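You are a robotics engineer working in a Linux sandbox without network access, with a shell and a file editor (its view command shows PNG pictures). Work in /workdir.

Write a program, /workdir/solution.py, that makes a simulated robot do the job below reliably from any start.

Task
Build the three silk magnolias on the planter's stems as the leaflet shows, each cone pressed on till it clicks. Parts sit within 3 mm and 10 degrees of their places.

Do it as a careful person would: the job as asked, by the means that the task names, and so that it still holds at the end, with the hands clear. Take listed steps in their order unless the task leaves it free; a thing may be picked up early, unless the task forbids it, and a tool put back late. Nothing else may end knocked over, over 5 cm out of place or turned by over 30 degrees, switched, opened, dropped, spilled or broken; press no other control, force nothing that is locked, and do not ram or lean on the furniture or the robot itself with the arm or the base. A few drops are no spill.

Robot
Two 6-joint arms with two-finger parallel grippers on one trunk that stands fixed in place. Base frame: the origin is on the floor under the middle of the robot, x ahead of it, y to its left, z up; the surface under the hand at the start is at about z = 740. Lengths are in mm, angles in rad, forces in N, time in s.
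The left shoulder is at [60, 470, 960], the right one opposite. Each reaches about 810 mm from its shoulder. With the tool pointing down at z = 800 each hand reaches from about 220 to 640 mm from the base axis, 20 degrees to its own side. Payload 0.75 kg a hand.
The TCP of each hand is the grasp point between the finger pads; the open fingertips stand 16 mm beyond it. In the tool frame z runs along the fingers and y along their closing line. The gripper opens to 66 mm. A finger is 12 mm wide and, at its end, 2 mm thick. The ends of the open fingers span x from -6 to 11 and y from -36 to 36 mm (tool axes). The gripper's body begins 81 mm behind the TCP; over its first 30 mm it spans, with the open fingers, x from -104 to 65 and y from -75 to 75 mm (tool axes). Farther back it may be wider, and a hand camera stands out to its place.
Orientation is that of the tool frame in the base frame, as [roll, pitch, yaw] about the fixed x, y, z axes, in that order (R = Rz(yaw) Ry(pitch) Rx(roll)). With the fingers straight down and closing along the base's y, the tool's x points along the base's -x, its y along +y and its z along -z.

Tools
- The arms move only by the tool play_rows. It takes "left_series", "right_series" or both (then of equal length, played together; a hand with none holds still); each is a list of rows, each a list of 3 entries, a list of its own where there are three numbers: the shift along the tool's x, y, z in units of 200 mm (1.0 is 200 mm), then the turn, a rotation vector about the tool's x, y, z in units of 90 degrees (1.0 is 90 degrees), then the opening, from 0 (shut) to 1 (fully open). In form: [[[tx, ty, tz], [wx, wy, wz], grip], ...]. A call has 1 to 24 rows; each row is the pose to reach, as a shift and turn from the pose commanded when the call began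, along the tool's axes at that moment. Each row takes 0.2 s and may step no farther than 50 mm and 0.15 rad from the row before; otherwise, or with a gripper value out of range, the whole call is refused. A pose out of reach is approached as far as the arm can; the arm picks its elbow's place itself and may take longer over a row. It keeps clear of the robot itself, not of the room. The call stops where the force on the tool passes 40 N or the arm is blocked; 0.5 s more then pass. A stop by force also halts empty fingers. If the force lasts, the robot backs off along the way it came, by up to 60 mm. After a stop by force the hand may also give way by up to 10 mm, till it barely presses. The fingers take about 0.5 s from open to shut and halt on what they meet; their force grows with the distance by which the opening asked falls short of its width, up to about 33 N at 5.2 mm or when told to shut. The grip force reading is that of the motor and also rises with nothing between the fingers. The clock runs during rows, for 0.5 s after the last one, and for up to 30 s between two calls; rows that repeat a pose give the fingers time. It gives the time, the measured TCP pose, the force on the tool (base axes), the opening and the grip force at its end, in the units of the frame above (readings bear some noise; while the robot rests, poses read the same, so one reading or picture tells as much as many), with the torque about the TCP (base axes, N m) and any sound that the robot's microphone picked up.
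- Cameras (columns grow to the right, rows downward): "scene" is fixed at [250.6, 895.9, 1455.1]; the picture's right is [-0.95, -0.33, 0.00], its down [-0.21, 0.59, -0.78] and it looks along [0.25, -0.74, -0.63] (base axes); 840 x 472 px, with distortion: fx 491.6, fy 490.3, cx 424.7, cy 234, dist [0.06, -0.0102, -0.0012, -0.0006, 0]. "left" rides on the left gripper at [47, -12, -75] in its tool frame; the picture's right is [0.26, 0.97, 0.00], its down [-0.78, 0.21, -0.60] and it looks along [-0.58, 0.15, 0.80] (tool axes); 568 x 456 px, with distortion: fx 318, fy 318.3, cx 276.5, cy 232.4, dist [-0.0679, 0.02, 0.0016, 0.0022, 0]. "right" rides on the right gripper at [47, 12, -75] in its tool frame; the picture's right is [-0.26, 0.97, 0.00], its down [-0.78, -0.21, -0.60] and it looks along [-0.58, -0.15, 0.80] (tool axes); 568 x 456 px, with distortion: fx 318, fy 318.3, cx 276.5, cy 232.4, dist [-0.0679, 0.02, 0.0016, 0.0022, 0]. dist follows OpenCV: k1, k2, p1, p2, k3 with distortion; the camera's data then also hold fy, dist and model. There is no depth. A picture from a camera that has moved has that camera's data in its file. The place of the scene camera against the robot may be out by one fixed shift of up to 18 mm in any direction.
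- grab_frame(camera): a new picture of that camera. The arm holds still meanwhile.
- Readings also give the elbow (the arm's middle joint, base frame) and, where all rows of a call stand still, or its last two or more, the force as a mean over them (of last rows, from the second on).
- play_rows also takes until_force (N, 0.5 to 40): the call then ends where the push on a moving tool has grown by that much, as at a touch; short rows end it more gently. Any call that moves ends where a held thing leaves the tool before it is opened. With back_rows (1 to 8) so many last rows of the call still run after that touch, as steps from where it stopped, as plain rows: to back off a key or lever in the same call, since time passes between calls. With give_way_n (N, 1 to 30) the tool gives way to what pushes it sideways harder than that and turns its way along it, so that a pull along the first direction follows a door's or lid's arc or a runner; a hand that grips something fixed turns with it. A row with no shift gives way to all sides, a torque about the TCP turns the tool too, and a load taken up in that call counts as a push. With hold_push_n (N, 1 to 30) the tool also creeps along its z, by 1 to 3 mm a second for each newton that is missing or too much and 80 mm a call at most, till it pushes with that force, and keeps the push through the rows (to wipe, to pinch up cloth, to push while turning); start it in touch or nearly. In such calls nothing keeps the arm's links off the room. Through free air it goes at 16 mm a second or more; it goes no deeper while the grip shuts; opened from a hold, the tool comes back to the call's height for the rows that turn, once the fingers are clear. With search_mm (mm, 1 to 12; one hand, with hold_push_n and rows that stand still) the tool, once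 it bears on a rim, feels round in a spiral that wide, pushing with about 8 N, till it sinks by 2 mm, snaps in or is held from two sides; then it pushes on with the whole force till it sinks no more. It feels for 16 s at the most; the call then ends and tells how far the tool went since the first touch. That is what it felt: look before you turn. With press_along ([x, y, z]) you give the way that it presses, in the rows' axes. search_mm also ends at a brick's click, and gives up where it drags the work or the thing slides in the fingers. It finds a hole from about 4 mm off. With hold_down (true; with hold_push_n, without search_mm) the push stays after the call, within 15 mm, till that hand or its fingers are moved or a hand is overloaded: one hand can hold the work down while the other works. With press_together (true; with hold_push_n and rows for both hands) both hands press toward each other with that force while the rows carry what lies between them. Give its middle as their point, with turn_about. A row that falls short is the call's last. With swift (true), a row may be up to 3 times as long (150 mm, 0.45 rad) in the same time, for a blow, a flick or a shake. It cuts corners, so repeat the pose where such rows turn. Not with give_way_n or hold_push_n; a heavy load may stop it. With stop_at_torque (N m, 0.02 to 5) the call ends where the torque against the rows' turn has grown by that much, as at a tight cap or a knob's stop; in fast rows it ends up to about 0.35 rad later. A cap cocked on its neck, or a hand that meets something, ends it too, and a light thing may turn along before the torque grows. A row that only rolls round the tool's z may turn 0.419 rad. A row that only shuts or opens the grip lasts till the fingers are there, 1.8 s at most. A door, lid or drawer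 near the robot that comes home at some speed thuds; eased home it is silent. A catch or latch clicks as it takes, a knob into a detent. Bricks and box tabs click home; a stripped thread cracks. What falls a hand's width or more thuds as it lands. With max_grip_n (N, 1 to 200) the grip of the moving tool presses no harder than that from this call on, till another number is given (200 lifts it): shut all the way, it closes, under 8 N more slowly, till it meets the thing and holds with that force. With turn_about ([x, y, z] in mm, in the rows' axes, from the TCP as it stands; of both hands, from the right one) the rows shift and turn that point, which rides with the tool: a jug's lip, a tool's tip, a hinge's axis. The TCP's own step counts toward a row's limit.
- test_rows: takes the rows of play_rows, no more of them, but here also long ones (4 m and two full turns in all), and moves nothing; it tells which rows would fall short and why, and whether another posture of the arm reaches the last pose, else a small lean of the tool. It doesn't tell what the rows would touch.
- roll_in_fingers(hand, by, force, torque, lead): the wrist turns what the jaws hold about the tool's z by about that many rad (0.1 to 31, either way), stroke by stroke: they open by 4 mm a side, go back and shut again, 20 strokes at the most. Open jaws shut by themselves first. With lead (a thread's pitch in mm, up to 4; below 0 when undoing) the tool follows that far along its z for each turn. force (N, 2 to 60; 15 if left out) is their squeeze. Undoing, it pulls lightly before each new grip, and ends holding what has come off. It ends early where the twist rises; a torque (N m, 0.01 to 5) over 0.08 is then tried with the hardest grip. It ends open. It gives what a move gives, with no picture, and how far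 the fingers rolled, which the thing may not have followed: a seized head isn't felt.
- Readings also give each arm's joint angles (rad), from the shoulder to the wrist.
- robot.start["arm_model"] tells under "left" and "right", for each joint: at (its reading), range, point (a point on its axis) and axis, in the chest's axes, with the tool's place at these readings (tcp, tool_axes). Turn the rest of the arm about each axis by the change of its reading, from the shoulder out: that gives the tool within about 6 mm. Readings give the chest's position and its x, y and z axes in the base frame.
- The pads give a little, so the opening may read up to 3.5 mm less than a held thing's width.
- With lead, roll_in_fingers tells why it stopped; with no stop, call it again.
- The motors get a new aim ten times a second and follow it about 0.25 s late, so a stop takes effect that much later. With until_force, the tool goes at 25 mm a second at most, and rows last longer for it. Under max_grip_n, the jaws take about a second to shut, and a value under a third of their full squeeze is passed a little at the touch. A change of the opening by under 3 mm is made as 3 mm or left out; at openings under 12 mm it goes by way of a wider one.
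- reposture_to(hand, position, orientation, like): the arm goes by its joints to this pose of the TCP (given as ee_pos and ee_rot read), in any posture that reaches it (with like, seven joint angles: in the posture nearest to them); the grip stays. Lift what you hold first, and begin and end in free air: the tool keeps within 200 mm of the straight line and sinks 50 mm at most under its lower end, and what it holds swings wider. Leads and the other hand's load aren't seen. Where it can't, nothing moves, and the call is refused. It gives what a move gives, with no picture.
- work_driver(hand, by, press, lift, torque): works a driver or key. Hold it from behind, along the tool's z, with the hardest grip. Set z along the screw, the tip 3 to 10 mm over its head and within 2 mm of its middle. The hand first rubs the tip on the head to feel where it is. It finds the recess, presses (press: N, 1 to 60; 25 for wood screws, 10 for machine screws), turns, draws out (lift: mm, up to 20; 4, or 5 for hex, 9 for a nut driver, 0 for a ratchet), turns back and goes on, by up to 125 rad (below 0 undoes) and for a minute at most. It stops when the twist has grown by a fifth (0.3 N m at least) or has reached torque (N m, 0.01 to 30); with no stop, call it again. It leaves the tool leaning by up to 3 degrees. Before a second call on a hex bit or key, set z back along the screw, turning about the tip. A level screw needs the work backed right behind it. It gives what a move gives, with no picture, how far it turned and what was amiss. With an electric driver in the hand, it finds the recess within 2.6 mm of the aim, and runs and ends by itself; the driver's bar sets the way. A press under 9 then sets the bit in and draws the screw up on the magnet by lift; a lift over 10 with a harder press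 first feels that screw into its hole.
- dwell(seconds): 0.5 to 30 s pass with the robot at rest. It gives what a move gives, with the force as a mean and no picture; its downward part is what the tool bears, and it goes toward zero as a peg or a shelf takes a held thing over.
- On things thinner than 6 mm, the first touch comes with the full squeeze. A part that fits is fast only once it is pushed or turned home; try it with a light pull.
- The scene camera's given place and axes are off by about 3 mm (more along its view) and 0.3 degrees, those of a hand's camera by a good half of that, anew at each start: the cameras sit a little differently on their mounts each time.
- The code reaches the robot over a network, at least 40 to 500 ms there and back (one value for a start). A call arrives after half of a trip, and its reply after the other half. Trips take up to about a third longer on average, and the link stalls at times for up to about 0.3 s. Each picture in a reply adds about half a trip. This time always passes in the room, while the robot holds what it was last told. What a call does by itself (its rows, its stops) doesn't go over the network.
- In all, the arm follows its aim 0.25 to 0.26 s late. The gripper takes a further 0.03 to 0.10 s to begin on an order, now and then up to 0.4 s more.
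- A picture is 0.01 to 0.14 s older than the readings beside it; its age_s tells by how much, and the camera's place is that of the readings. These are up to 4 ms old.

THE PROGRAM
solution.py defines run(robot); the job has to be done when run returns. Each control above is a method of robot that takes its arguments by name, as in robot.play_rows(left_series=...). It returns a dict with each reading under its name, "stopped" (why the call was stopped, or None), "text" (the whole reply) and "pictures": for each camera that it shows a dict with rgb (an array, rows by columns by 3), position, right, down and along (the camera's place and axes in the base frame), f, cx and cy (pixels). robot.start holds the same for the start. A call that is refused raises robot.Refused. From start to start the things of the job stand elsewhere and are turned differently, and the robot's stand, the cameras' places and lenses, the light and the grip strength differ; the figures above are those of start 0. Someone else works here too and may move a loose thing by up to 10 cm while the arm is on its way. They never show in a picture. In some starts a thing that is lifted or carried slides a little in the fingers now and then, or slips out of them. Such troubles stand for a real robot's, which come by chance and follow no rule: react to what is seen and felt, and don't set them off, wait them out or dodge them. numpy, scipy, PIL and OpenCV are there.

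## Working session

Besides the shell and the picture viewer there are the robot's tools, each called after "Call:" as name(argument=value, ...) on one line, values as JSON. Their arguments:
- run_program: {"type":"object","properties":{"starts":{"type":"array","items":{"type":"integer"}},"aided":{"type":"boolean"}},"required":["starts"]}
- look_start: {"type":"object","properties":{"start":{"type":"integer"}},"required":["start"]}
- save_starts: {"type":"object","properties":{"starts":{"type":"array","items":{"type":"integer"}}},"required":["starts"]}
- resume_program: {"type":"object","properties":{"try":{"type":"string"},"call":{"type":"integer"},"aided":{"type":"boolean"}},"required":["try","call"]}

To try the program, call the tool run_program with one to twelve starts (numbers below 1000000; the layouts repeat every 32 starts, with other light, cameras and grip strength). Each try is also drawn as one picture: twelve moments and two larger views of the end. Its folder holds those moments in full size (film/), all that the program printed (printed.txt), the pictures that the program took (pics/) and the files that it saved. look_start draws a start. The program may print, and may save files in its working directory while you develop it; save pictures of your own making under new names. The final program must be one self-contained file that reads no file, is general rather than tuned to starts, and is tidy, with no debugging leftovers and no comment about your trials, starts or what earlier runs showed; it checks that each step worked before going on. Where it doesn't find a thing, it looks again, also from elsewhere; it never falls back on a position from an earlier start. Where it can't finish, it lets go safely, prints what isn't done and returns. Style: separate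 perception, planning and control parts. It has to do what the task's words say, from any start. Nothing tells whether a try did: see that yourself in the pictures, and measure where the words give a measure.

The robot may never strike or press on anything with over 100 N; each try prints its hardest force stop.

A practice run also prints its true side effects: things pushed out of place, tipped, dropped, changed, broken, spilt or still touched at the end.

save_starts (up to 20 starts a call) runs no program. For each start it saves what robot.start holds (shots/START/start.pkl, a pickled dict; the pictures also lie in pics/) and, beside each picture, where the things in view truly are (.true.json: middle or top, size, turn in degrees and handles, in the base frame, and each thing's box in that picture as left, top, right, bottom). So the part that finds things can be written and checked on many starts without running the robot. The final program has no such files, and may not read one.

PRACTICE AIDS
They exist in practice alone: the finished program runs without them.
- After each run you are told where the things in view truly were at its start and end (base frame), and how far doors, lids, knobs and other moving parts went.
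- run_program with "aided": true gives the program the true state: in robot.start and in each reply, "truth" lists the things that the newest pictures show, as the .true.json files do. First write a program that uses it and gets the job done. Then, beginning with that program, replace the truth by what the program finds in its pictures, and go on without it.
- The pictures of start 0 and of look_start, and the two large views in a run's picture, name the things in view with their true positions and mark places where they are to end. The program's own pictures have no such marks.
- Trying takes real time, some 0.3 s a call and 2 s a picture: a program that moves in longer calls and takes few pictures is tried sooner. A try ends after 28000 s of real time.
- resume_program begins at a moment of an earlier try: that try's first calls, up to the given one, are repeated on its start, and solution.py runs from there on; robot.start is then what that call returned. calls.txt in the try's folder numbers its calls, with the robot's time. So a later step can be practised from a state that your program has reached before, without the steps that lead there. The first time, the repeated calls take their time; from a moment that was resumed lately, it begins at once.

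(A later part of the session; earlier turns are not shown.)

View /workdir/v/m.png

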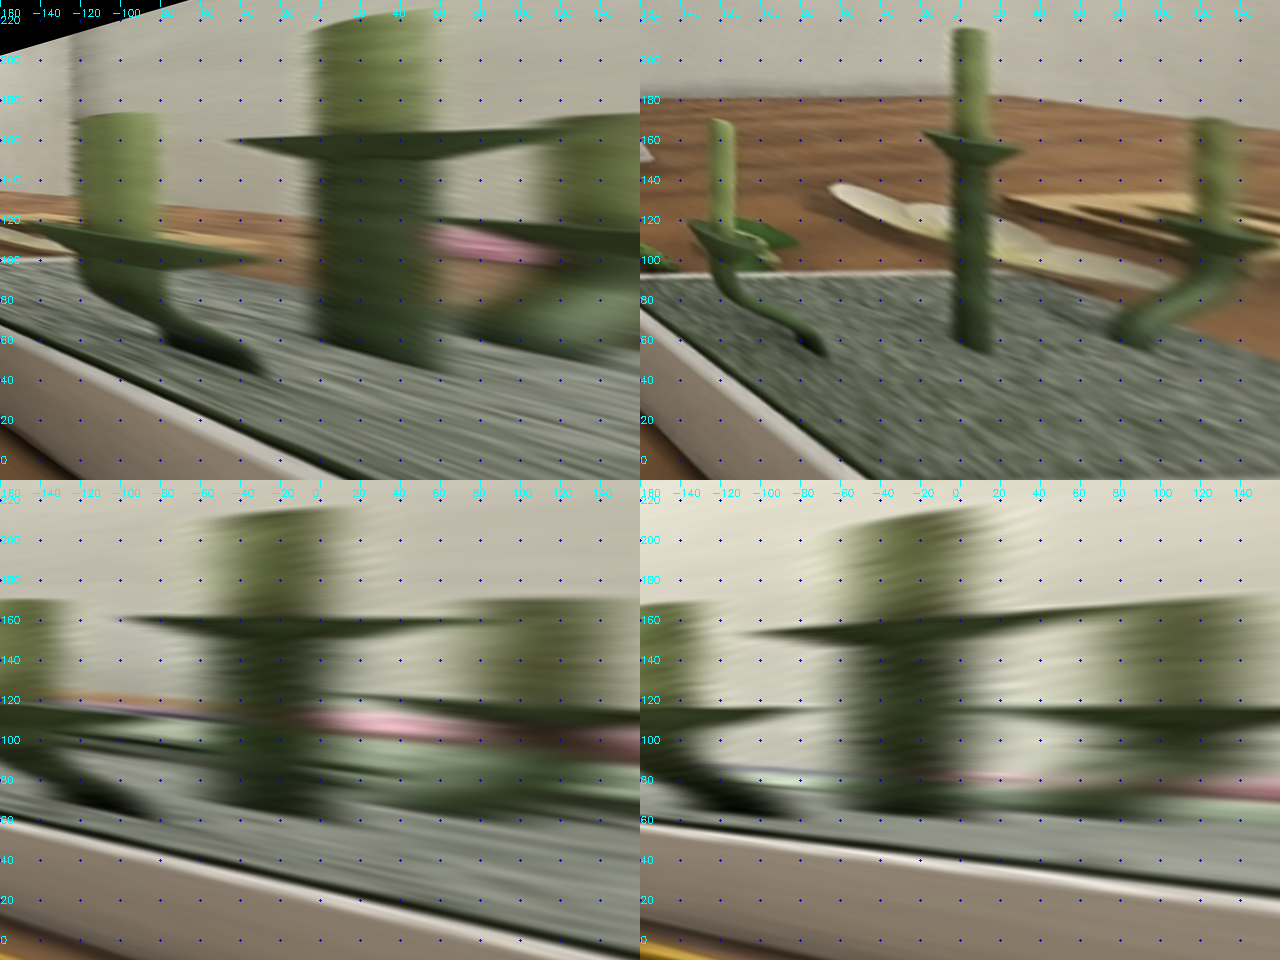

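```bash
cd /workdir; ls; cat exp/base.py; cat exp/holes.py; ls runs
```

```text
cal27.py
exp
kin_test.py
mm.py
mont.py
obs.pkl
obs7.pkl
pics
plot.py
runs
shots
solution.py
start0
stats.py
t.py
t2.py
t3.py
v
import numpy as np, pickle, time
from scipy.spatial.transform import Rotation as Rot
np.set_printoptions(precision=2, suppress=True, linewidth=200)
def unit(v): v=np.asarray(v,float); return v/np.linalg.norm(v)
def rpy(r): return Rot.from_euler('xyz',r).as_matrix()
def rv(v): return Rot.from_rotvec(v).as_matrix()
def logR(R): return Rot.from_matrix(R).as_rotvec()
DOWN=np.diag([-1.,1,-1])
def tool(yaw=0,pitch=0):
    # yaw about z (deg); pitch>0 tilts fingers forward (+x)
    return rv([0,0,np.radians(yaw)])@rv([0,-np.radians(pitch),0])@DOWN
class Arm:
    def __init__(s,robot,side,log):
        s.r=robot; s.side=side; s.log=log
        s.read(robot.start); s.cp=s.p.copy(); s.cR=s.R.copy(); s.grip=1.0
    def read(s,d):
        s.p=np.array(d[s.side+'_ee_pos'],float); s.R=rpy(d[s.side+'_ee_rot']); s.d=d
        s.q=np.array(d[s.side+'_joint angles']); s.F=np.array(d[s.side+'_wrist_force']); s.w=d[s.side+'_grip_width']
    def rows(s,p,R,grip,step=40,astep=0.13,hold=0):
        dp=s.cR.T@(np.asarray(p,float)-s.cp); w=logR(s.cR.T@R)
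        n=int(max(1,np.ceil(np.linalg.norm(dp)/step),np.ceil(np.linalg.norm(w)/astep)))
        return dp,w,n
    def go(s,p=None,R=None,grip=None,step=40,astep=0.13,hold=0,quiet=False,**kw):
        p=s.cp.copy() if p is None else np.asarray(p,float); R=s.cR.copy() if R is None else R
        if grip is not None: s.grip=grip
        while True:
            dp,w,n=s.rows(p,R,s.grip,step,astep)
            m=min(n,24-hold)
            rows=[[list(dp*(i+1)/n/200),list(w*(i+1)/n/(np.pi/2)),s.grip] for i in range(m)]
            rows+= [rows[-1]]*hold
            d=s.r.play_rows(**{s.side+'_series':rows},**kw)
            s.cp=s.cp+s.cR@dp*m/n; s.cR=s.cR@rv(w*m/n)
            s.read(d); s.log.append(('go',s.side,s.cp.copy(),s.cR.copy(),d))
            if d['stopped']: s.cp=s.p.copy(); s.cR=s.R.copy(); print('STOP',d['stopped'])
            if 'out of reach' in d['text']: raise RuntimeError(d['text'])
            if m==n or d['stopped']: break
        if not quiet: print(s.side,'t',d['t'],'cmd',s.cp,'err',s.p-s.cp,'rot err',np.degrees(logR(s.R@s.cR.T)),'F',s.F,'w',s.w,'stop',d['stopped'],list(d['pictures']) if 'pictures' in d else None)
        return d
    def goq(s,p,R,grip=None,hold=0,step=40,astep=0.12,**kw):
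        if grip is not None: s.grip=grip
        qa=ik(s.side,s.cp,s.cR); qb=ik(s.side,p,R); n=1
        while True:
            P=[fk(s.side,qa+(qb-qa)*i/n) for i in range(n+1)]
            if all(np.linalg.norm(a[0]-b[0])<step and np.linalg.norm(logR(a[1].T@b[1]))<astep for a,b in zip(P,P[1:])): break
            n+=1
        P=P[1:]+[P[-1]]*hold
        while P:
            C,P=P[:24],P[24:]
            rows=[[list(s.cR.T@(a-s.cp)/200),list(logR(s.cR.T@b)/(np.pi/2)),s.grip] for a,b in C]
            d=s.r.play_rows(**{s.side+'_series':rows},**kw); s.cp,s.cR=C[-1]; s.read(d); s.log.append(('go',s.side,s.cp.copy(),s.cR.copy(),d))
            if d['stopped']: s.cp=s.p.copy(); s.cR=s.R.copy(); print('STOP',d['stopped']); break
            if 'out of reach' in d['text']: raise RuntimeError(d['text'])
        return d
    def sync(s,p,R):
        d=s.r.reposture_to(hand=s.side,position=[float(x) for x in p],orientation=list(Rot.from_matrix(R).as_euler('xyz')))
        s.read(d); s.cp=np.array(p,float); s.cR=R; s.log.append(('go',s.side,s.cp.copy(),s.cR.copy(),d))
    def pic(s,cam=None):
        d=s.r.grab_frame(camera=cam or s.side); d['pictures'][cam or s.side]['rgb']=d['pictures'][cam or s.side]['rgb'].copy(); s.log.append(('pic',cam or s.side,None,None,d)); return d
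import cv2
class Cam:
    def __init__(s,p):
        s.o=np.array(p['position'],float); M=np.array([p['right'],p['down'],p['along']],float).T
        U,_,V=np.linalg.svd(M); s.R=U@V
        s.K=np.array([[p['f'],0,p['cx']],[0,p.get('fy',p['f']),p['cy']],[0,0,1.]]); s.D=np.array(p['dist'],float); s.rgb=p.get('rgb')
    def ray(s,uv):
        uv=np.asarray(uv,float); n=cv2.undistortPointsIter(uv.reshape(-1,1,2),s.K,s.D,None,None,(3,30,1e-9)).reshape(-1,2)
        d=np.c_[n,np.ones(len(n))]@s.R.T; d/=np.linalg.norm(d,axis=1)[:,None]
        return d.reshape(uv.shape[:-1]+(3,))
    def proj(s,P):
        P=np.asarray(P,float); X=(P.reshape(-1,3)-s.o)@s.R
        return cv2.projectPoints(X,np.zeros(3),np.zeros(3),s.K,s.D)[0].reshape(P.shape[:-1]+(2,))
    def onz(s,uv,z):
        d=s.ray(uv); return s.o+d*((z-s.o[2])/d[...,2:3])
def tri(cams,uvs):
    A=np.zeros((3,3));b=np.zeros(3)
    for c,u in zip(cams,uvs):
        d=c.ray(u);M=np.eye(3)-np.outer(d,d);A+=M;b+=M@c.o
    return np.linalg.solve(A,b)
SH={'left':np.array([60,470,960.]),'right':np.array([60,-470,960.])}
SG={'left':np.array([-1,1,1,-1,1,-1.]),'right':np.ones(6)}
def Rz(a): c,s=np.cos(a),np.sin(a); return np.array([[c,-s,0],[s,c,0],[0,0,1]])
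def Ry(a): c,s=np.cos(a),np.sin(a); return np.array([[c,0,s],[0,1,0],[-s,0,c]])
LO=np.array([-3.054,-1.815,0.035,-3.054,-1.83,-3.054]);HI=np.array([3.054,1.2217,3.106,3.054,2.199,3.054])
def fk(side,q):
    q=np.asarray(q)*SG[side]
    R=Rz(q[0])@Ry(q[1]); p=SH[side]+R@[59.55,0,300]; R=R@Ry(q[2]); p=p+R@[0,0,300]
    R=R@Rz(q[3])@Ry(q[4])@Rz(q[5]); return p+R@[0,0,199.7],R
def ik(side,p,R):
    w=np.asarray(p)-R[:,2]*199.7-SH[side]; q0=np.arctan2(w[1],w[0]); r=np.hypot(w[0],w[1]); D=np.linalg.norm(w)
    a=np.hypot(59.55,300); off=np.arctan2(59.55,300); c=(D*D-a*a-9e4)/(2*a*300)
    if abs(c)>1: return None
    e=np.arccos(c); q1=np.arctan2(r,w[2])-np.arctan2(300*np.sin(e),a+300*np.cos(e))-off; q2=e+off
    M=(Rz(q0)@Ry(q1+q2)).T@R
    q4=np.arccos(np.clip(M[2,2],-1,1)); q3=np.arctan2(M[1,2],M[0,2]); q5=np.arctan2(M[2,1],-M[2,0])
    return np.array([q0,q1,q2,q3,q4,q5])*SG[side]
def q6(q): return np.delete(np.array(q,float),2)

def run(robot):
    log=[('start',None,None,None,robot.start)]
    try: main(robot,log)
    finally: pickle.dump(log,open('log.pkl','wb'))
from scipy import ndimage as ndi
def holes(rgb):
    """dark spots ringed by hub green or stamen yellow"""
    f=rgb.astype(np.float32); G=cv2.GaussianBlur(f[...,1],(0,0),0.7)
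    out=[]
    # fill by reconstruction
    lg=np.log(G+8)
    cl=cv2.morphologyEx(lg,cv2.MORPH_CLOSE,cv2.getStructuringElement(cv2.MORPH_ELLIPSE,(25,25)))
    mins=(G==ndi.minimum_filter(G,7))&(cl-lg>0.35)
    H,W=G.shape
    for y,x in zip(*np.nonzero(mins)):
        r=22
        if x<4 or y<4 or x>W-5 or y>H-5: continue
        x0,y0=max(x-r,0),max(y-r,0); g=G[y0:y+r+1,x0:x+r+1]; c=f[y0:y+r+1,x0:x+r+1]
        lo=G[y,x]; hi=np.exp(cl[y,x])-8; res=None
        for fr in (0.35,0.5,0.6):
            lab,_=ndi.label(g<lo+(hi-lo)*fr); m=lab==lab[y-y0,x-x0]
            if m[0].any() or m[-1].any() or m[:,0].any() or m[:,-1].any(): break
            res=m
        if res is None or res.sum()<3: continue
        m=res; d=ndi.distance_transform_edt(~m); rr=np.sqrt(m.sum()/np.pi)
        ring=(d>0.9)&(d<=max(1.5,0.6*rr)); col=np.median(c[ring],0); R,Gc,B=col
        kind='hub' if Gc>R*1.03 and Gc>B*1.25 else 'stamen' if R>Gc>0.66*R and B<0.42*Gc else None
        if not kind: continue
        top=np.median(g[ring]); lo2=np.median(g[m])
        w=np.clip((top-g)/(top-lo2),0,1)*(d<=1.1)
        yy,xx=np.indices(g.shape); u=np.array([(w*xx).sum(),(w*yy).sum()])/w.sum()+[x0,y0]
        if all(np.linalg.norm(u-o[1])>3 for o in out): out.append((kind,u,rr,col))
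    return out
def sample(img,uv):
    return ndi.map_coordinates(img,[uv[...,1],uv[...,0]],order=1,mode='nearest')
def fit_circle(cam,G,X,r,n=32):
    X=np.array(X,float); a=np.arange(n)*2*np.pi/n; U=np.c_[np.cos(a),np.sin(a),np.zeros(n)]
    for it in range(3):
        px=np.linalg.norm(cam.proj(X+U*r)-cam.proj(X),axis=1)/r   # px per mm along each spoke
        span=np.maximum(0.35*r,1.3/px).clip(0,0.9*r)
        t=np.linspace(-1,1,21); rad=r+span[:,None]*t
        v=sample(G,cam.proj(X+U[:,None]*rad[...,None]))
        g=np.gradient(v,axis=1).clip(0); w=np.clip(g-0.5*g.max(1,keepdims=True),0,None)
        rr=(w*rad).sum(1)/(w.sum(1)+1e-9); W=px*np.minimum(1,g.sum(1)/(np.median(g.sum(1))+1e-9))
        A=np.c_[U[:,:2],np.ones(n),np.cos(2*a),np.sin(2*a)]; k=np.ones(n)
        for _ in range(3):
            s=np.linalg.lstsq(A*(W*k)[:,None],rr*W*k,rcond=None)[0]; e=(A@s-rr)*px; k=1/np.sqrt(1+(e/0.3)**2)
        X[:2]+=s[:2]
    return X,s[2],np.median(abs(e))
003_start1
004_start0
005_start27
006_start27
007_start27
008_start27
009_start27
010_start27
```

```bash
cd /workdir; cat stats.py; python3 stats.py; cat t2.py; cat cal27.py; cat mm.py; cat plot.py
```

```text
import json,numpy as np,pickle
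for s in range(32):
    T={}
    for c in ('scene','left','right'):
        for t in json.load(open(f'shots/{s}/pics/000_{c}.true.json'))['things']:
            T[(t['name'],tuple(t['centre']))]=t
    d=pickle.load(open(f'shots/{s}/start.pkl','rb'))
    print('---',s,len(T),'scene',d['pictures']['scene']['position'],d['pictures']['scene']['f'],d['pictures']['scene']['rgb'].shape,d['pictures']['left']['rgb'].shape,d['pictures']['left']['f'],'chest',d['chest position'],'sh',d['arm_model']['left']['point'][1])
    by={}
    for (n,c),t in T.items(): by.setdefault(n,[]).append(t)
    print('   ',' | '.join(n[:6]+' '+' '.join('(%d,%d%s)'%(t['centre'][0],t['centre'][1],(',%d,y%d'%(t['centre'][2],t['yaw']) if n.startswith('stem') else ',t%d'%t['tilt'] if n.startswith('flo') else '')) for t in v) for n,v in sorted(by.items())))
--- 0 16 scene [ 250.6  895.9 1455.1] 491.6 (472, 840, 3) (456, 568, 3) 318.0 chest [-0.1, -0.0, 959.9] sh [60.0, 470.0, 0.0]
    flower (394,-187,t92) (394,140,t92) (302,-269,t92) | leaf p (519,245) (590,-90) (714,-250) | narrow (391,-268) (495,-246) (399,-101) | stamen (437,128) (398,0) (508,130) | stem p (612,124,847,y97) | wide p (421,450) (369,283) (588,424)
--- 1 16 scene [ 109.9  -71.1 2163. ] 627.8 (472, 840, 3) (456, 568, 3) 318.0 chest [-0.1, -0.0, 960.0] sh [60.0, 470.0, 0.0]
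    flower (414,-273,t92) (380,-123,t92) (376,41,t92) | leaf p (559,224) (541,-196) (599,-322) | narrow (449,-382) (563,-438) (320,-226) | stamen (325,68) (321,-50) (441,234) | stem p (547,29,847,y-120) | wide p (333,315) (337,181) (510,339)
--- 2 16 scene [   4.2   52.1 2125.8] 627.8 (472, 840, 3) (456, 568, 3) 318.0 chest [0.0, 0.1, 960.1] sh [60.0, 470.0, 0.0]
    flower (628,-35,t92) (360,12,t92) (409,-47,t92) | leaf p (654,104) (498,-279) (647,-254) | narrow (336,-279) (484,-410) (316,-165) | stamen (416,-102) (289,-74) (355,78) | stem p (519,-52,847,y-94) | wide p (344,343) (358,182) (537,202)
--- 3 16 scene [ 203.1   42.1 1864.6] 478.3 (472, 840, 3) (456, 568, 3) 318.0 chest [0.1, -0.0, 959.9] sh [60.0, 470.0, 0.0]
    flower (449,-201,t92) (424,-82,t92) (489,-27,t92) | leaf p (571,153) (620,-292) (760,-372) | narrow (341,-261) (552,-431) (471,-307) | stamen (396,-148) (329,-85) (396,30) | stem p (605,-78,847,y-106) | wide p (458,295) (414,160) (596,280)
--- 4 16 scene [  74.2  371.8 2110.8] 610.7 (472, 840, 3) (456, 568, 3) 318.0 chest [-0.1, 0.1, 960.0] sh [60.0, 470.0, 0.0]
    flower (306,-20,t92) (296,49,t92) (464,-197,t92) | leaf p (526,294) (413,18) (677,-180) | narrow (364,-255) (518,-274) (317,-144) | stamen (443,147) (470,-114) (537,-95) | stem p (570,82,847,y-79) | wide p (361,400) (342,228) (563,433)
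--- 5 16 scene [ 146.5  147.5 1819.2] 510.1 (472, 840, 3) (456, 568, 3) 318.0 chest [0.1, -0.0, 959.8] sh [60.0, 470.0, 0.0]
    flower (530,-10,t92) (318,-79,t92) (483,189,t92) | leaf p (634,276) (597,-226) (489,-311) | narrow (319,-288) (478,-218) (354,-173) | stamen (567,178) (545,282) (471,-18) | stem p (520,71,847,y-1) | wide p (315,432) (350,275) (490,424)
--- 6 16 scene [ 221.2   51.  1879.8] 547.6 (472, 840, 3) (456, 568, 3) 318.0 chest [0.1, 0.0, 960.0] sh [60.0, 470.0, 0.0]
    flower (385,-17,t92) (619,52,t92) (447,-285,t92) | leaf p (629,257) (521,-124) (626,-208) | narrow (378,-180) (726,-260) (407,159) | stamen (446,-12) (306,-10) (430,37) | stem p (523,117,847,y91) | wide p (388,446) (362,296) (546,433)
--- 7 16 scene [ 121.1  216.1 2175.4] 620.1 (472, 840, 3) (456, 568, 3) 318.0 chest [-0.0, -0.0, 959.9] sh [60.0, 470.0, 0.0]
    flower (471,-162,t92) (464,-249,t92) (466,-99,t92) | leaf p (587,243) (605,-150) (673,-242) | narrow (461,-341) (336,-129) (305,94) | stamen (303,201) (276,8) (379,-241) | stem p (518,29,847,y-156) | wide p (324,452) (381,307) (680,433)
--- 8 16 scene [  -7.   -85.6 2163.2] 627.8 (472, 840, 3) (456, 568, 3) 318.0 chest [-0.1, -0.1, 960.1] sh [60.0, 470.0, 0.0]
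    flower (446,-150,t92) (277,-57,t92) (396,-11,t92) | leaf p (506,343) (513,-212) (660,-235) | narrow (315,-264) (446,-312) (349,-134) | stamen (496,-16) (378,51) (475,71) | stem p (572,67,847,y-89) | wide p (367,432) (396,239) (570,438)
--- 9 16 scene [  66.4 -282.2 2188.9] 627.8 (472, 840, 3) (456, 568, 3) 318.0 chest [0.1, -0.1, 960.0] sh [60.0, 470.0, 0.0]
    flower (324,-36,t92) (651,-288,t92) (323,14,t92) | leaf p (521,205) (472,-270) (762,-383) | narrow (389,-375) (508,-369) (340,-228) | stamen (441,-29) (437,-135) (552,-200) | stem p (526,-18,847,y-89) | wide p (324,339) (352,190) (506,339)
--- 10 16 scene [  30.7   56.6 2202.1] 627.8 (472, 840, 3) (456, 568, 3) 318.0 chest [0.0, -0.0, 960.0] sh [60.0, 470.0, 0.0]
    flower (369,49,t92) (334,-312,t92) (309,-91,t92) | leaf p (501,184) (425,58) (751,-337) | narrow (340,-423) (502,-336) (326,-231) | stamen (368,-108) (522,102) (600,127) | stem p (568,-77,847,y-108) | wide p (455,336) (314,168) (588,352)
--- 11 16 scene [ 238.3  -66.6 1866.4] 541.3 (472, 840, 3) (456, 568, 3) 318.0 chest [0.0, 0.1, 960.1] sh [60.0, 470.0, 0.0]
    flower (627,-34,t92) (452,-213,t92) (391,-130,t92) | leaf p (524,237) (610,-251) (621,-364) | narrow (335,-323) (481,-363) (375,-49) | stamen (635,160) (425,190) (453,128) | stem p (531,17,847,y-91) | wide p (402,335) (333,198) (665,338)
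--- 12 16 scene [ 259.1  229.3 1790.9] 412.7 (472, 840, 3) (456, 568, 3) 318.0 chest [-0.2, -0.1, 959.9] sh [60.0, 470.0, 0.0]
    flower (422,83,t92) (465,-242,t92) (473,-302,t92) | leaf p (602,161) (734,-253) (647,-344) | narrow (400,-416) (551,-378) (379,-300) | stamen (453,33) (437,-126) (333,-134) | stem p (578,-69,847,y-80) | wide p (402,338) (405,191) (545,318)
--- 13 16 scene [  -3.   -96.6 2164.9] 627.8 (472, 840, 3) (456, 568, 3) 318.0 chest [-0.1, -0.2, 960.0] sh [60.0, 470.0, 0.0]
    flower (669,119,t92) (665,193,t92) (449,41,t92) | leaf p (681,291) (537,-105) (711,-271) | narrow (434,-226) (557,-200) (367,-37) | stamen (348,460) (404,98) (425,211) | stem p (550,125,847,y-93) | wide p (461,478) (371,328) (634,466)
--- 14 16 scene [  77.   285.9 2181.6] 627.8 (472, 840, 3) (456, 568, 3) 318.0 chest [0.1, 0.0, 960.3] sh [60.0, 470.0, 0.0]
    flower (287,132,t92) (643,213,t92) (494,92,t92) | leaf p (552,298) (433,-133) (625,-236) | narrow (305,-248) (439,-255) (296,-73) | stamen (595,213) (357,89) (586,84) | stem p (513,-22,847,y-5) | wide p (393,436) (373,253) (630,432)
--- 15 16 scene [ 224.   253.6 1881.9] 481.6 (472, 840, 3) (456, 568, 3) 318.0 chest [-0.1, 0.3, 960.1] sh [60.0, 470.0, 0.0]
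    flower (455,192,t92) (398,183,t92) (429,0,t92) | leaf p (559,418) (603,-9) (635,-142) | narrow (359,-128) (480,-142) (325,53) | stamen (354,212) (491,50) (266,-25) | stem p (568,239,847,y-104) | wide p (341,537) (374,383) (626,524)
--- 16 16 scene [ 106.1  -32.1 2163.5] 627.8 (472, 840, 3) (456, 568, 3) 318.0 chest [-0.0, 0.1, 960.1] sh [60.0, 470.0, 0.0]
    flower (488,341,t92) (381,114,t92) (417,-44,t92) | leaf p (626,398) (619,-80) (642,-211) | narrow (501,-170) (492,-287) (376,-171) | stamen (299,97) (381,34) (312,-11) | stem p (538,155,847,y80) | wide p (315,435) (357,257) (465,434)
--- 17 16 scene [ 156.7   20.3 1887.1] 510.5 (472, 840, 3) (456, 568, 3) 318.0 chest [0.1, 0.1, 960.1] sh [60.0, 470.0, 0.0]
    flower (438,171,t92) (333,117,t92) (498,-97,t92) | leaf p (615,146) (593,-140) (651,-281) | narrow (302,-285) (471,-278) (339,-95) | stamen (592,439) (412,-50) (574,-217) | stem p (518,85,847,y-90) | wide p (355,436) (389,296) (585,335)
--- 18 16 scene [  95.5 1063.9 1719.9] 627.8 (472, 840, 3) (456, 568, 3) 318.0 chest [0.0, 0.0, 959.9] sh [60.0, 470.0, 0.0]
    flower (369,-98,t92) (334,127,t92) (406,58,t92) | leaf p (586,255) (666,-201) (622,-309) | narrow (307,-289) (451,-334) (462,-165) | stamen (469,235) (452,4) (425,106) | stem p (568,55,847,y-108) | wide p (391,438) (342,260) (541,428)
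--- 19 16 scene [  85.7  465.9 2135. ] 627.8 (472, 840, 3) (456, 568, 3) 318.0 chest [-0.1, 0.2, 960.0] sh [60.0, 470.0, 0.0]
    flower (615,218,t92) (314,333,t92) (582,116,t92) | leaf p (657,321) (609,23) (478,-249) | narrow (494,-128) (701,-158) (347,-192) | stamen (271,367) (296,108) (302,261) | stem p (443,90,847,y71) | wide p (372,491) (400,351) (595,485)
--- 20 16 scene [ -67.5 -116.  2165.5] 627.8 (472, 840, 3) (456, 568, 3) 318.0 chest [0.1, -0.0, 960.1] sh [60.0, 470.0, 0.0]
    flower (605,133,t92) (539,250,t92) (341,121,t92) | leaf p (582,312) (716,-275) (633,-176) | narrow (343,-291) (491,-237) (339,-78) | stamen (271,194) (341,76) (390,66) | stem p (497,57,847,y-87) | wide p (339,433) (359,294) (598,432)
--- 21 16 scene [ 243.7  127.8 1850.7] 552.1 (472, 840, 3) (456, 568, 3) 318.0 chest [0.0, -0.2, 960.0] sh [60.0, 470.0, 0.0]
    flower (405,-2,t92) (713,-190,t92) (544,-109,t92) | leaf p (606,299) (645,43) (410,-261) | narrow (325,-276) (568,-261) (371,-128) | stamen (335,57) (288,-129) (317,110) | stem p (536,74,847,y-93) | wide p (398,428) (370,230) (545,435)
--- 22 16 scene [ 207.7  167.1 1888.2] 434.4 (472, 840, 3) (456, 568, 3) 318.0 chest [-0.1, -0.0, 960.1] sh [60.0, 470.0, 0.0]
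    flower (408,42,t92) (312,15,t92) (462,50,t92) | leaf p (626,187) (544,-232) (758,-326) | narrow (301,-367) (459,-355) (328,-218) | stamen (351,-140) (440,191) (438,-142) | stem p (559,-17,847,y-96) | wide p (413,316) (309,125) (670,352)
--- 23 16 scene [ 128.     9.5 1878.7] 485.8 (472, 840, 3) (456, 568, 3) 318.0 chest [-0.0, -0.1, 959.8] sh [60.0, 470.0, 0.0]
    flower (349,-44,t92) (349,-363,t92) (344,-184,t92) | leaf p (574,203) (506,-217) (730,-330) | narrow (370,-275) (500,-371) (373,-111) | stamen (401,10) (277,-293) (294,-147) | stem p (572,5,847,y-62) | wide p (344,333) (352,131) (602,315)
--- 24 16 scene [ -42.8 -199.9 2108.5] 624.7 (472, 840, 3) (456, 568, 3) 318.0 chest [0.0, 0.1, 960.1] sh [60.0, 470.0, 0.0]
    flower (363,-101,t92) (470,141,t92) (324,67,t92) | leaf p (605,253) (425,-61) (573,-343) | narrow (325,-344) (443,-420) (390,-237) | stamen (371,3) (312,-95) (663,-254) | stem p (571,-19,847,y100) | wide p (342,336) (311,178) (492,327)
--- 25 16 scene [ 233.7 -243.  1837.6] 559.7 (472, 840, 3) (456, 568, 3) 318.0 chest [0.1, 0.0, 960.1] sh [60.0, 470.0, 0.0]
    flower (298,-300,t92) (262,45,t92) (291,-7,t92) | leaf p (539,276) (504,-170) (699,-261) | narrow (387,-322) (511,-298) (370,-206) | stamen (572,205) (306,70) (277,123) | stem p (469,27,847,y139) | wide p (358,383) (372,241) (489,397)
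--- 26 16 scene [  56.4  -27.6 2165.4] 627.8 (472, 840, 3) (456, 568, 3) 318.0 chest [0.0, -0.0, 960.0] sh [60.0, 470.0, 0.0]
    flower (437,152,t92) (590,-83,t92) (441,106,t92) | leaf p (509,307) (491,-124) (681,-191) | narrow (361,-285) (531,-299) (378,-22) | stamen (285,-120) (345,-120) (300,1) | stem p (583,118,847,y112) | wide p (406,445) (310,212) (547,425)
--- 27 16 scene [ 169.3  196.8 1853.1] 448.9 (472, 840, 3) (456, 568, 3) 318.0 chest [0.1, 0.1, 960.2] sh [60.0, 470.0, 0.0]
    flower (554,174,t92) (342,175,t92) (290,16,t92) | leaf p (567,285) (520,-227) (686,-156) | narrow (304,-230) (414,-219) (300,-99) | stamen (468,-36) (322,124) (400,-2) | stem p (458,179,847,y91) | wide p (310,497) (307,329) (565,480)
--- 28 16 scene [ 139.5 -270.4 2153.7] 627.8 (472, 840, 3) (456, 568, 3) 318.0 chest [-0.0, 0.1, 959.7] sh [60.0, 470.0, 0.0]
    flower (628,-29,t92) (439,256,t92) (373,148,t92) | leaf p (539,306) (587,-179) (457,-195) | narrow (350,-308) (578,-310) (336,-176) | stamen (347,210) (313,41) (615,102) | stem p (511,70,847,y-91) | wide p (387,440) (349,301) (554,443)
--- 29 16 scene [ 170.1   88.8 1826.8] 438.5 (472, 840, 3) (456, 568, 3) 318.0 chest [-0.1, -0.1, 959.9] sh [60.0, 470.0, 0.0]
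    flower (374,-33,t92) (349,66,t92) (428,7,t92) | leaf p (545,189) (534,-237) (662,-316) | narrow (364,-404) (552,-346) (362,-155) | stamen (300,-68) (403,-253) (414,247) | stem p (541,-29,847,y-102) | wide p (341,339) (375,157) (673,341)
--- 30 16 scene [  53.6  390.3 2138.3] 605.4 (472, 840, 3) (456, 568, 3) 318.0 chest [-0.1, 0.2, 959.9] sh [60.0, 470.0, 0.0]
    flower (275,-20,t92) (453,-175,t92) (485,194,t92) | leaf p (602,302) (436,-17) (601,-238) | narrow (313,-273) (467,-273) (342,-161) | stamen (351,129) (551,181) (323,-8) | stem p (569,0,847,y96) | wide p (377,436) (363,239) (529,452)
--- 31 16 scene [ 269.5   72.6 1842.7] 453.7 (472, 840, 3) (456, 568, 3) 318.0 chest [0.0, -0.1, 959.9] sh [60.0, 470.0, 0.0]
    flower (395,72,t92) (586,-155,t92) (532,-249,t92) | leaf p (301,-9) (645,-218) (583,-315) | narrow (379,-255) (417,-376) (452,-144) | stamen (467,55) (457,-46) (480,154) | stem p (564,45,847,y92) | wide p (350,396) (355,233) (525,285)
exec(open('exp/base.py').read())
from scipy.optimize import least_squares
obs,pts,P,mo,mR=pickle.load(open('obs.pkl','rb'))
obs=[o for o in obs if o[4]<0.25 and 2.6<o[3]<4.5 and o[6]>0.35 and o[5]<420]; print(len(obs))
side='right'; Q=np.array([p[0] for p in P])
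def frames(q):
    q=q*SG[side]; out=[]; R=Rz(q[0]); p=SH[side].copy(); out.append((p,R[:,2])); R=R@Ry(q[1]); out.append((p,R[:,1])); p=p+R@[59.55,0,300]; R=R@Ry(q[2]); out.append((p,R[:,1]))
    p=p+R@[0,0,300]; R=R@Rz(q[3]); out.append((p,R[:,2])); R=R@Ry(q[4]); out.append((p,R[:,1])); R=R@Rz(q[5]); out.append((p,R[:,2])); return out,p,R
def tau(q):
    f,w,R=frames(q); e=f[2][0]; s=f[1][0]
    ms=[(0.8,(s+e)/2*1,1),(0.75,(e+w)/2,2),(0.8,w+R@[-10,0,90],5)]
    return np.array([sum(np.cross(c-f[j][0],[0,0,-9.81*m])@f[j][1] for m,c,k in ms if j<=k)/1000 for j in range(6)])*SG[side]
TAU=np.array([tau(q) for q in Q])
X0=np.array([p[1] for p in pts]); n=len(pts)
K,D=P[0][1],P[0][2]
I=np.array([o[0] for o in obs]);J=np.array([o[1] for o in obs]);UV=np.array([o[2] for o in obs])
N=48
def res(x,mode,raw=False):
    O=[];RR=[]
    for q,t in zip(Q,TAU):
        dq=x[:6].copy()
        if 'sag' in mode: dq+=x[12:18]*t
        if 'play' in mode: dq+=x[18:24]*np.tanh(t/0.05)
        if 'gain' in mode: dq+=x[24:30]*(q-np.mean(Q,0))
        if 'ecc' in mode: dq+=x[24:30]*np.sin(q)+x[30:36]*np.cos(q)
        p,R=fk(side,q+dq)
        if 'base' in mode: B=rv([x[36],x[37],0]); p=B@(p-SH[side])+SH[side]; R=B@R
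        O.append(p+R@(mo+x[6:9]*1000)); RR.append(R@rv(x[9:12])@mR)
    O=np.array(O);RR=np.array(RR); X=X0+x[N:].reshape(-1,3)*1000
    Y=np.einsum('ni,nij->nj',X[J]-O[I],RR[I]); K2=K.copy()
    if 'lens' in mode: K2[0,0]*=1+x[38];K2[1,1]*=1+x[38];K2[:2,2]+=x[39:41]*318
    r=cv2.projectPoints(Y,np.zeros(3),np.zeros(3),K2,D)[0][:,0]-UV
    if raw: return r
    return np.r_[r.ravel(),x[:N]/0.3,x[6:9]/0.01,x[9:12]/0.015,(x[N:].reshape(-1,3)*1000/[2,2,20]).ravel()]
for mode in ([],['lens'],['base'],['sag'],['gain'],['ecc'],['sag','play'],['sag','gain'],['sag','play','ecc','base','lens']):
    s=least_squares(res,np.zeros(N+3*n),args=(mode,),loss='soft_l1',f_scale=0.3,x_scale=0.01,max_nfev=40)
    r=np.linalg.norm(res(s.x,mode,True),axis=1); x=s.x*1000
    print(mode,'med %.2f p80 %.2f'%(np.median(r),np.percentile(r,80)))
    print('  off',x[:6],'mount',x[6:12],*[nm+str(x[a:b]) for nm,a,b in (('sag',12,18),('play',18,24),('gain',24,30),('cos',30,36),('base',36,38),('lens',38,41)) if abs(x[a:b]).max()>1e-3])
    print('  z',x[N+2::3])
print([p[2][:4] for p in pts])
exec(open('exp/base.py').read());exec(open('exp/holes.py').read())
OFF=np.array([14.7,-0.04,1.43,-49.13,10.39,66.51])/1000
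st=pickle.load(open('shots/27/start.pkl','rb')); c0=Cam(st['pictures']['right']); R0=rpy(st['right_ee_rot']); mo=R0.T@(c0.o-st['right_ee_pos']); mR=R0.T@c0.R
def fix(pic):
    c=Cam(pic); R=c.R@mR.T; p=c.o-R@mo; p2,R2=fk('right',ik('right',p,R)+OFF); c.o=p2+R2@(mo+[-.96,-1.15,1.27]); c.R=R2@rv(np.array([-3.08,-.74,.22])/1000)@mR; c.tp=p2;c.tR=R2; return c
def cams(run): return [fix(e[4]['pictures']['right']) for e in pickle.load(open(f'runs/{run}_start27/log.pkl','rb')) if e[0]=='pic' and e[1]=='right']
def ortho(c,O,U,V,ur,vr,s):
    u=np.arange(ur[0],ur[1],s);v=np.arange(vr[1],vr[0],-s); P=np.array(O)+u[None,:,None]*np.array(U)+v[:,None,None]*np.array(V)
    m=c.proj(P).astype(np.float32); return cv2.remap(c.rgb,m[...,0],m[...,1],cv2.INTER_CUBIC)
def grid(im,ur,vr,s,step):
    for u in np.arange(np.ceil(ur[0]/step)*step,ur[1],step):
        x=int(round((u-ur[0])/s)); cv2.line(im,(x,0),(x,6),(0,255,255)); cv2.putText(im,'%d'%u,(x-8,16),0,0.33,(0,255,255))
        for v in np.arange(np.ceil(vr[0]/step)*step,vr[1],step): cv2.circle(im,(x,int(round((vr[1]-v)/s))),1,(0,0,255),-1)
    for v in np.arange(np.ceil(vr[0]/step)*step,vr[1],step):
        y=int(round((vr[1]-v)/s)); cv2.putText(im,'%d'%v,(0,y+3),0,0.33,(0,255,255))
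    return im
import cv2,numpy as np,sys
# usage: mm.py out cols scale files...  (file may have :x0,y0,x1,y1 crop)
out,cols,sc=sys.argv[1],int(sys.argv[2]),float(sys.argv[3])
ims=[]
for f in sys.argv[4:]:
    c=None
    if ':' in f: f,c=f.split(':'); c=[int(x) for x in c.split(',')]
    im=cv2.imread(f)
    if c: im=im[c[1]:c[3],c[0]:c[2]]
    im=cv2.resize(im,None,fx=sc,fy=sc,interpolation=cv2.INTER_CUBIC if sc>1 else cv2.INTER_AREA)
    cv2.putText(im,f.split('/')[-1][:-4],(3,14),0,0.5,(0,255,255),1)
    ims.append(im)
H=max(i.shape[0] for i in ims);W=max(i.shape[1] for i in ims)
ims=[cv2.copyMakeBorder(i,0,H-i.shape[0],0,W-i.shape[1],0) for i in ims]
while len(ims)%cols: ims.append(np.zeros_like(ims[0]))
cv2.imwrite(out,np.vstack([np.hstack(ims[i:i+cols]) for i in range(0,len(ims),cols)]))
import cv2,numpy as np
def plot(panels,out='v/a.png',W=1500,H=150):
    ims=[]
    for name,series in panels:
        im=np.full((H,W,3),255,np.uint8); lo=min(np.min(s) for s in series); hi=max(np.max(s) for s in series)+1e-9
        for s,c in zip(series,[(255,0,0),(0,0,255),(0,150,0),(0,0,0)]):
            P=np.c_[np.arange(len(s))*(W-10)/max(len(s)-1,1)+5,H-5-(np.array(s)-lo)/(hi-lo)*(H-10)].astype(np.int32)
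            cv2.polylines(im,[P],False,c,1,cv2.LINE_AA)
            for p in P: cv2.circle(im,tuple(int(a) for a in p),2,c,-1)
        cv2.putText(im,'%s [%.1f %.1f]'%(name,lo,hi),(5,12),0,0.45,(0,0,0)); im[-1]=0; ims.append(im)
    cv2.imwrite(out,np.vstack(ims))
```

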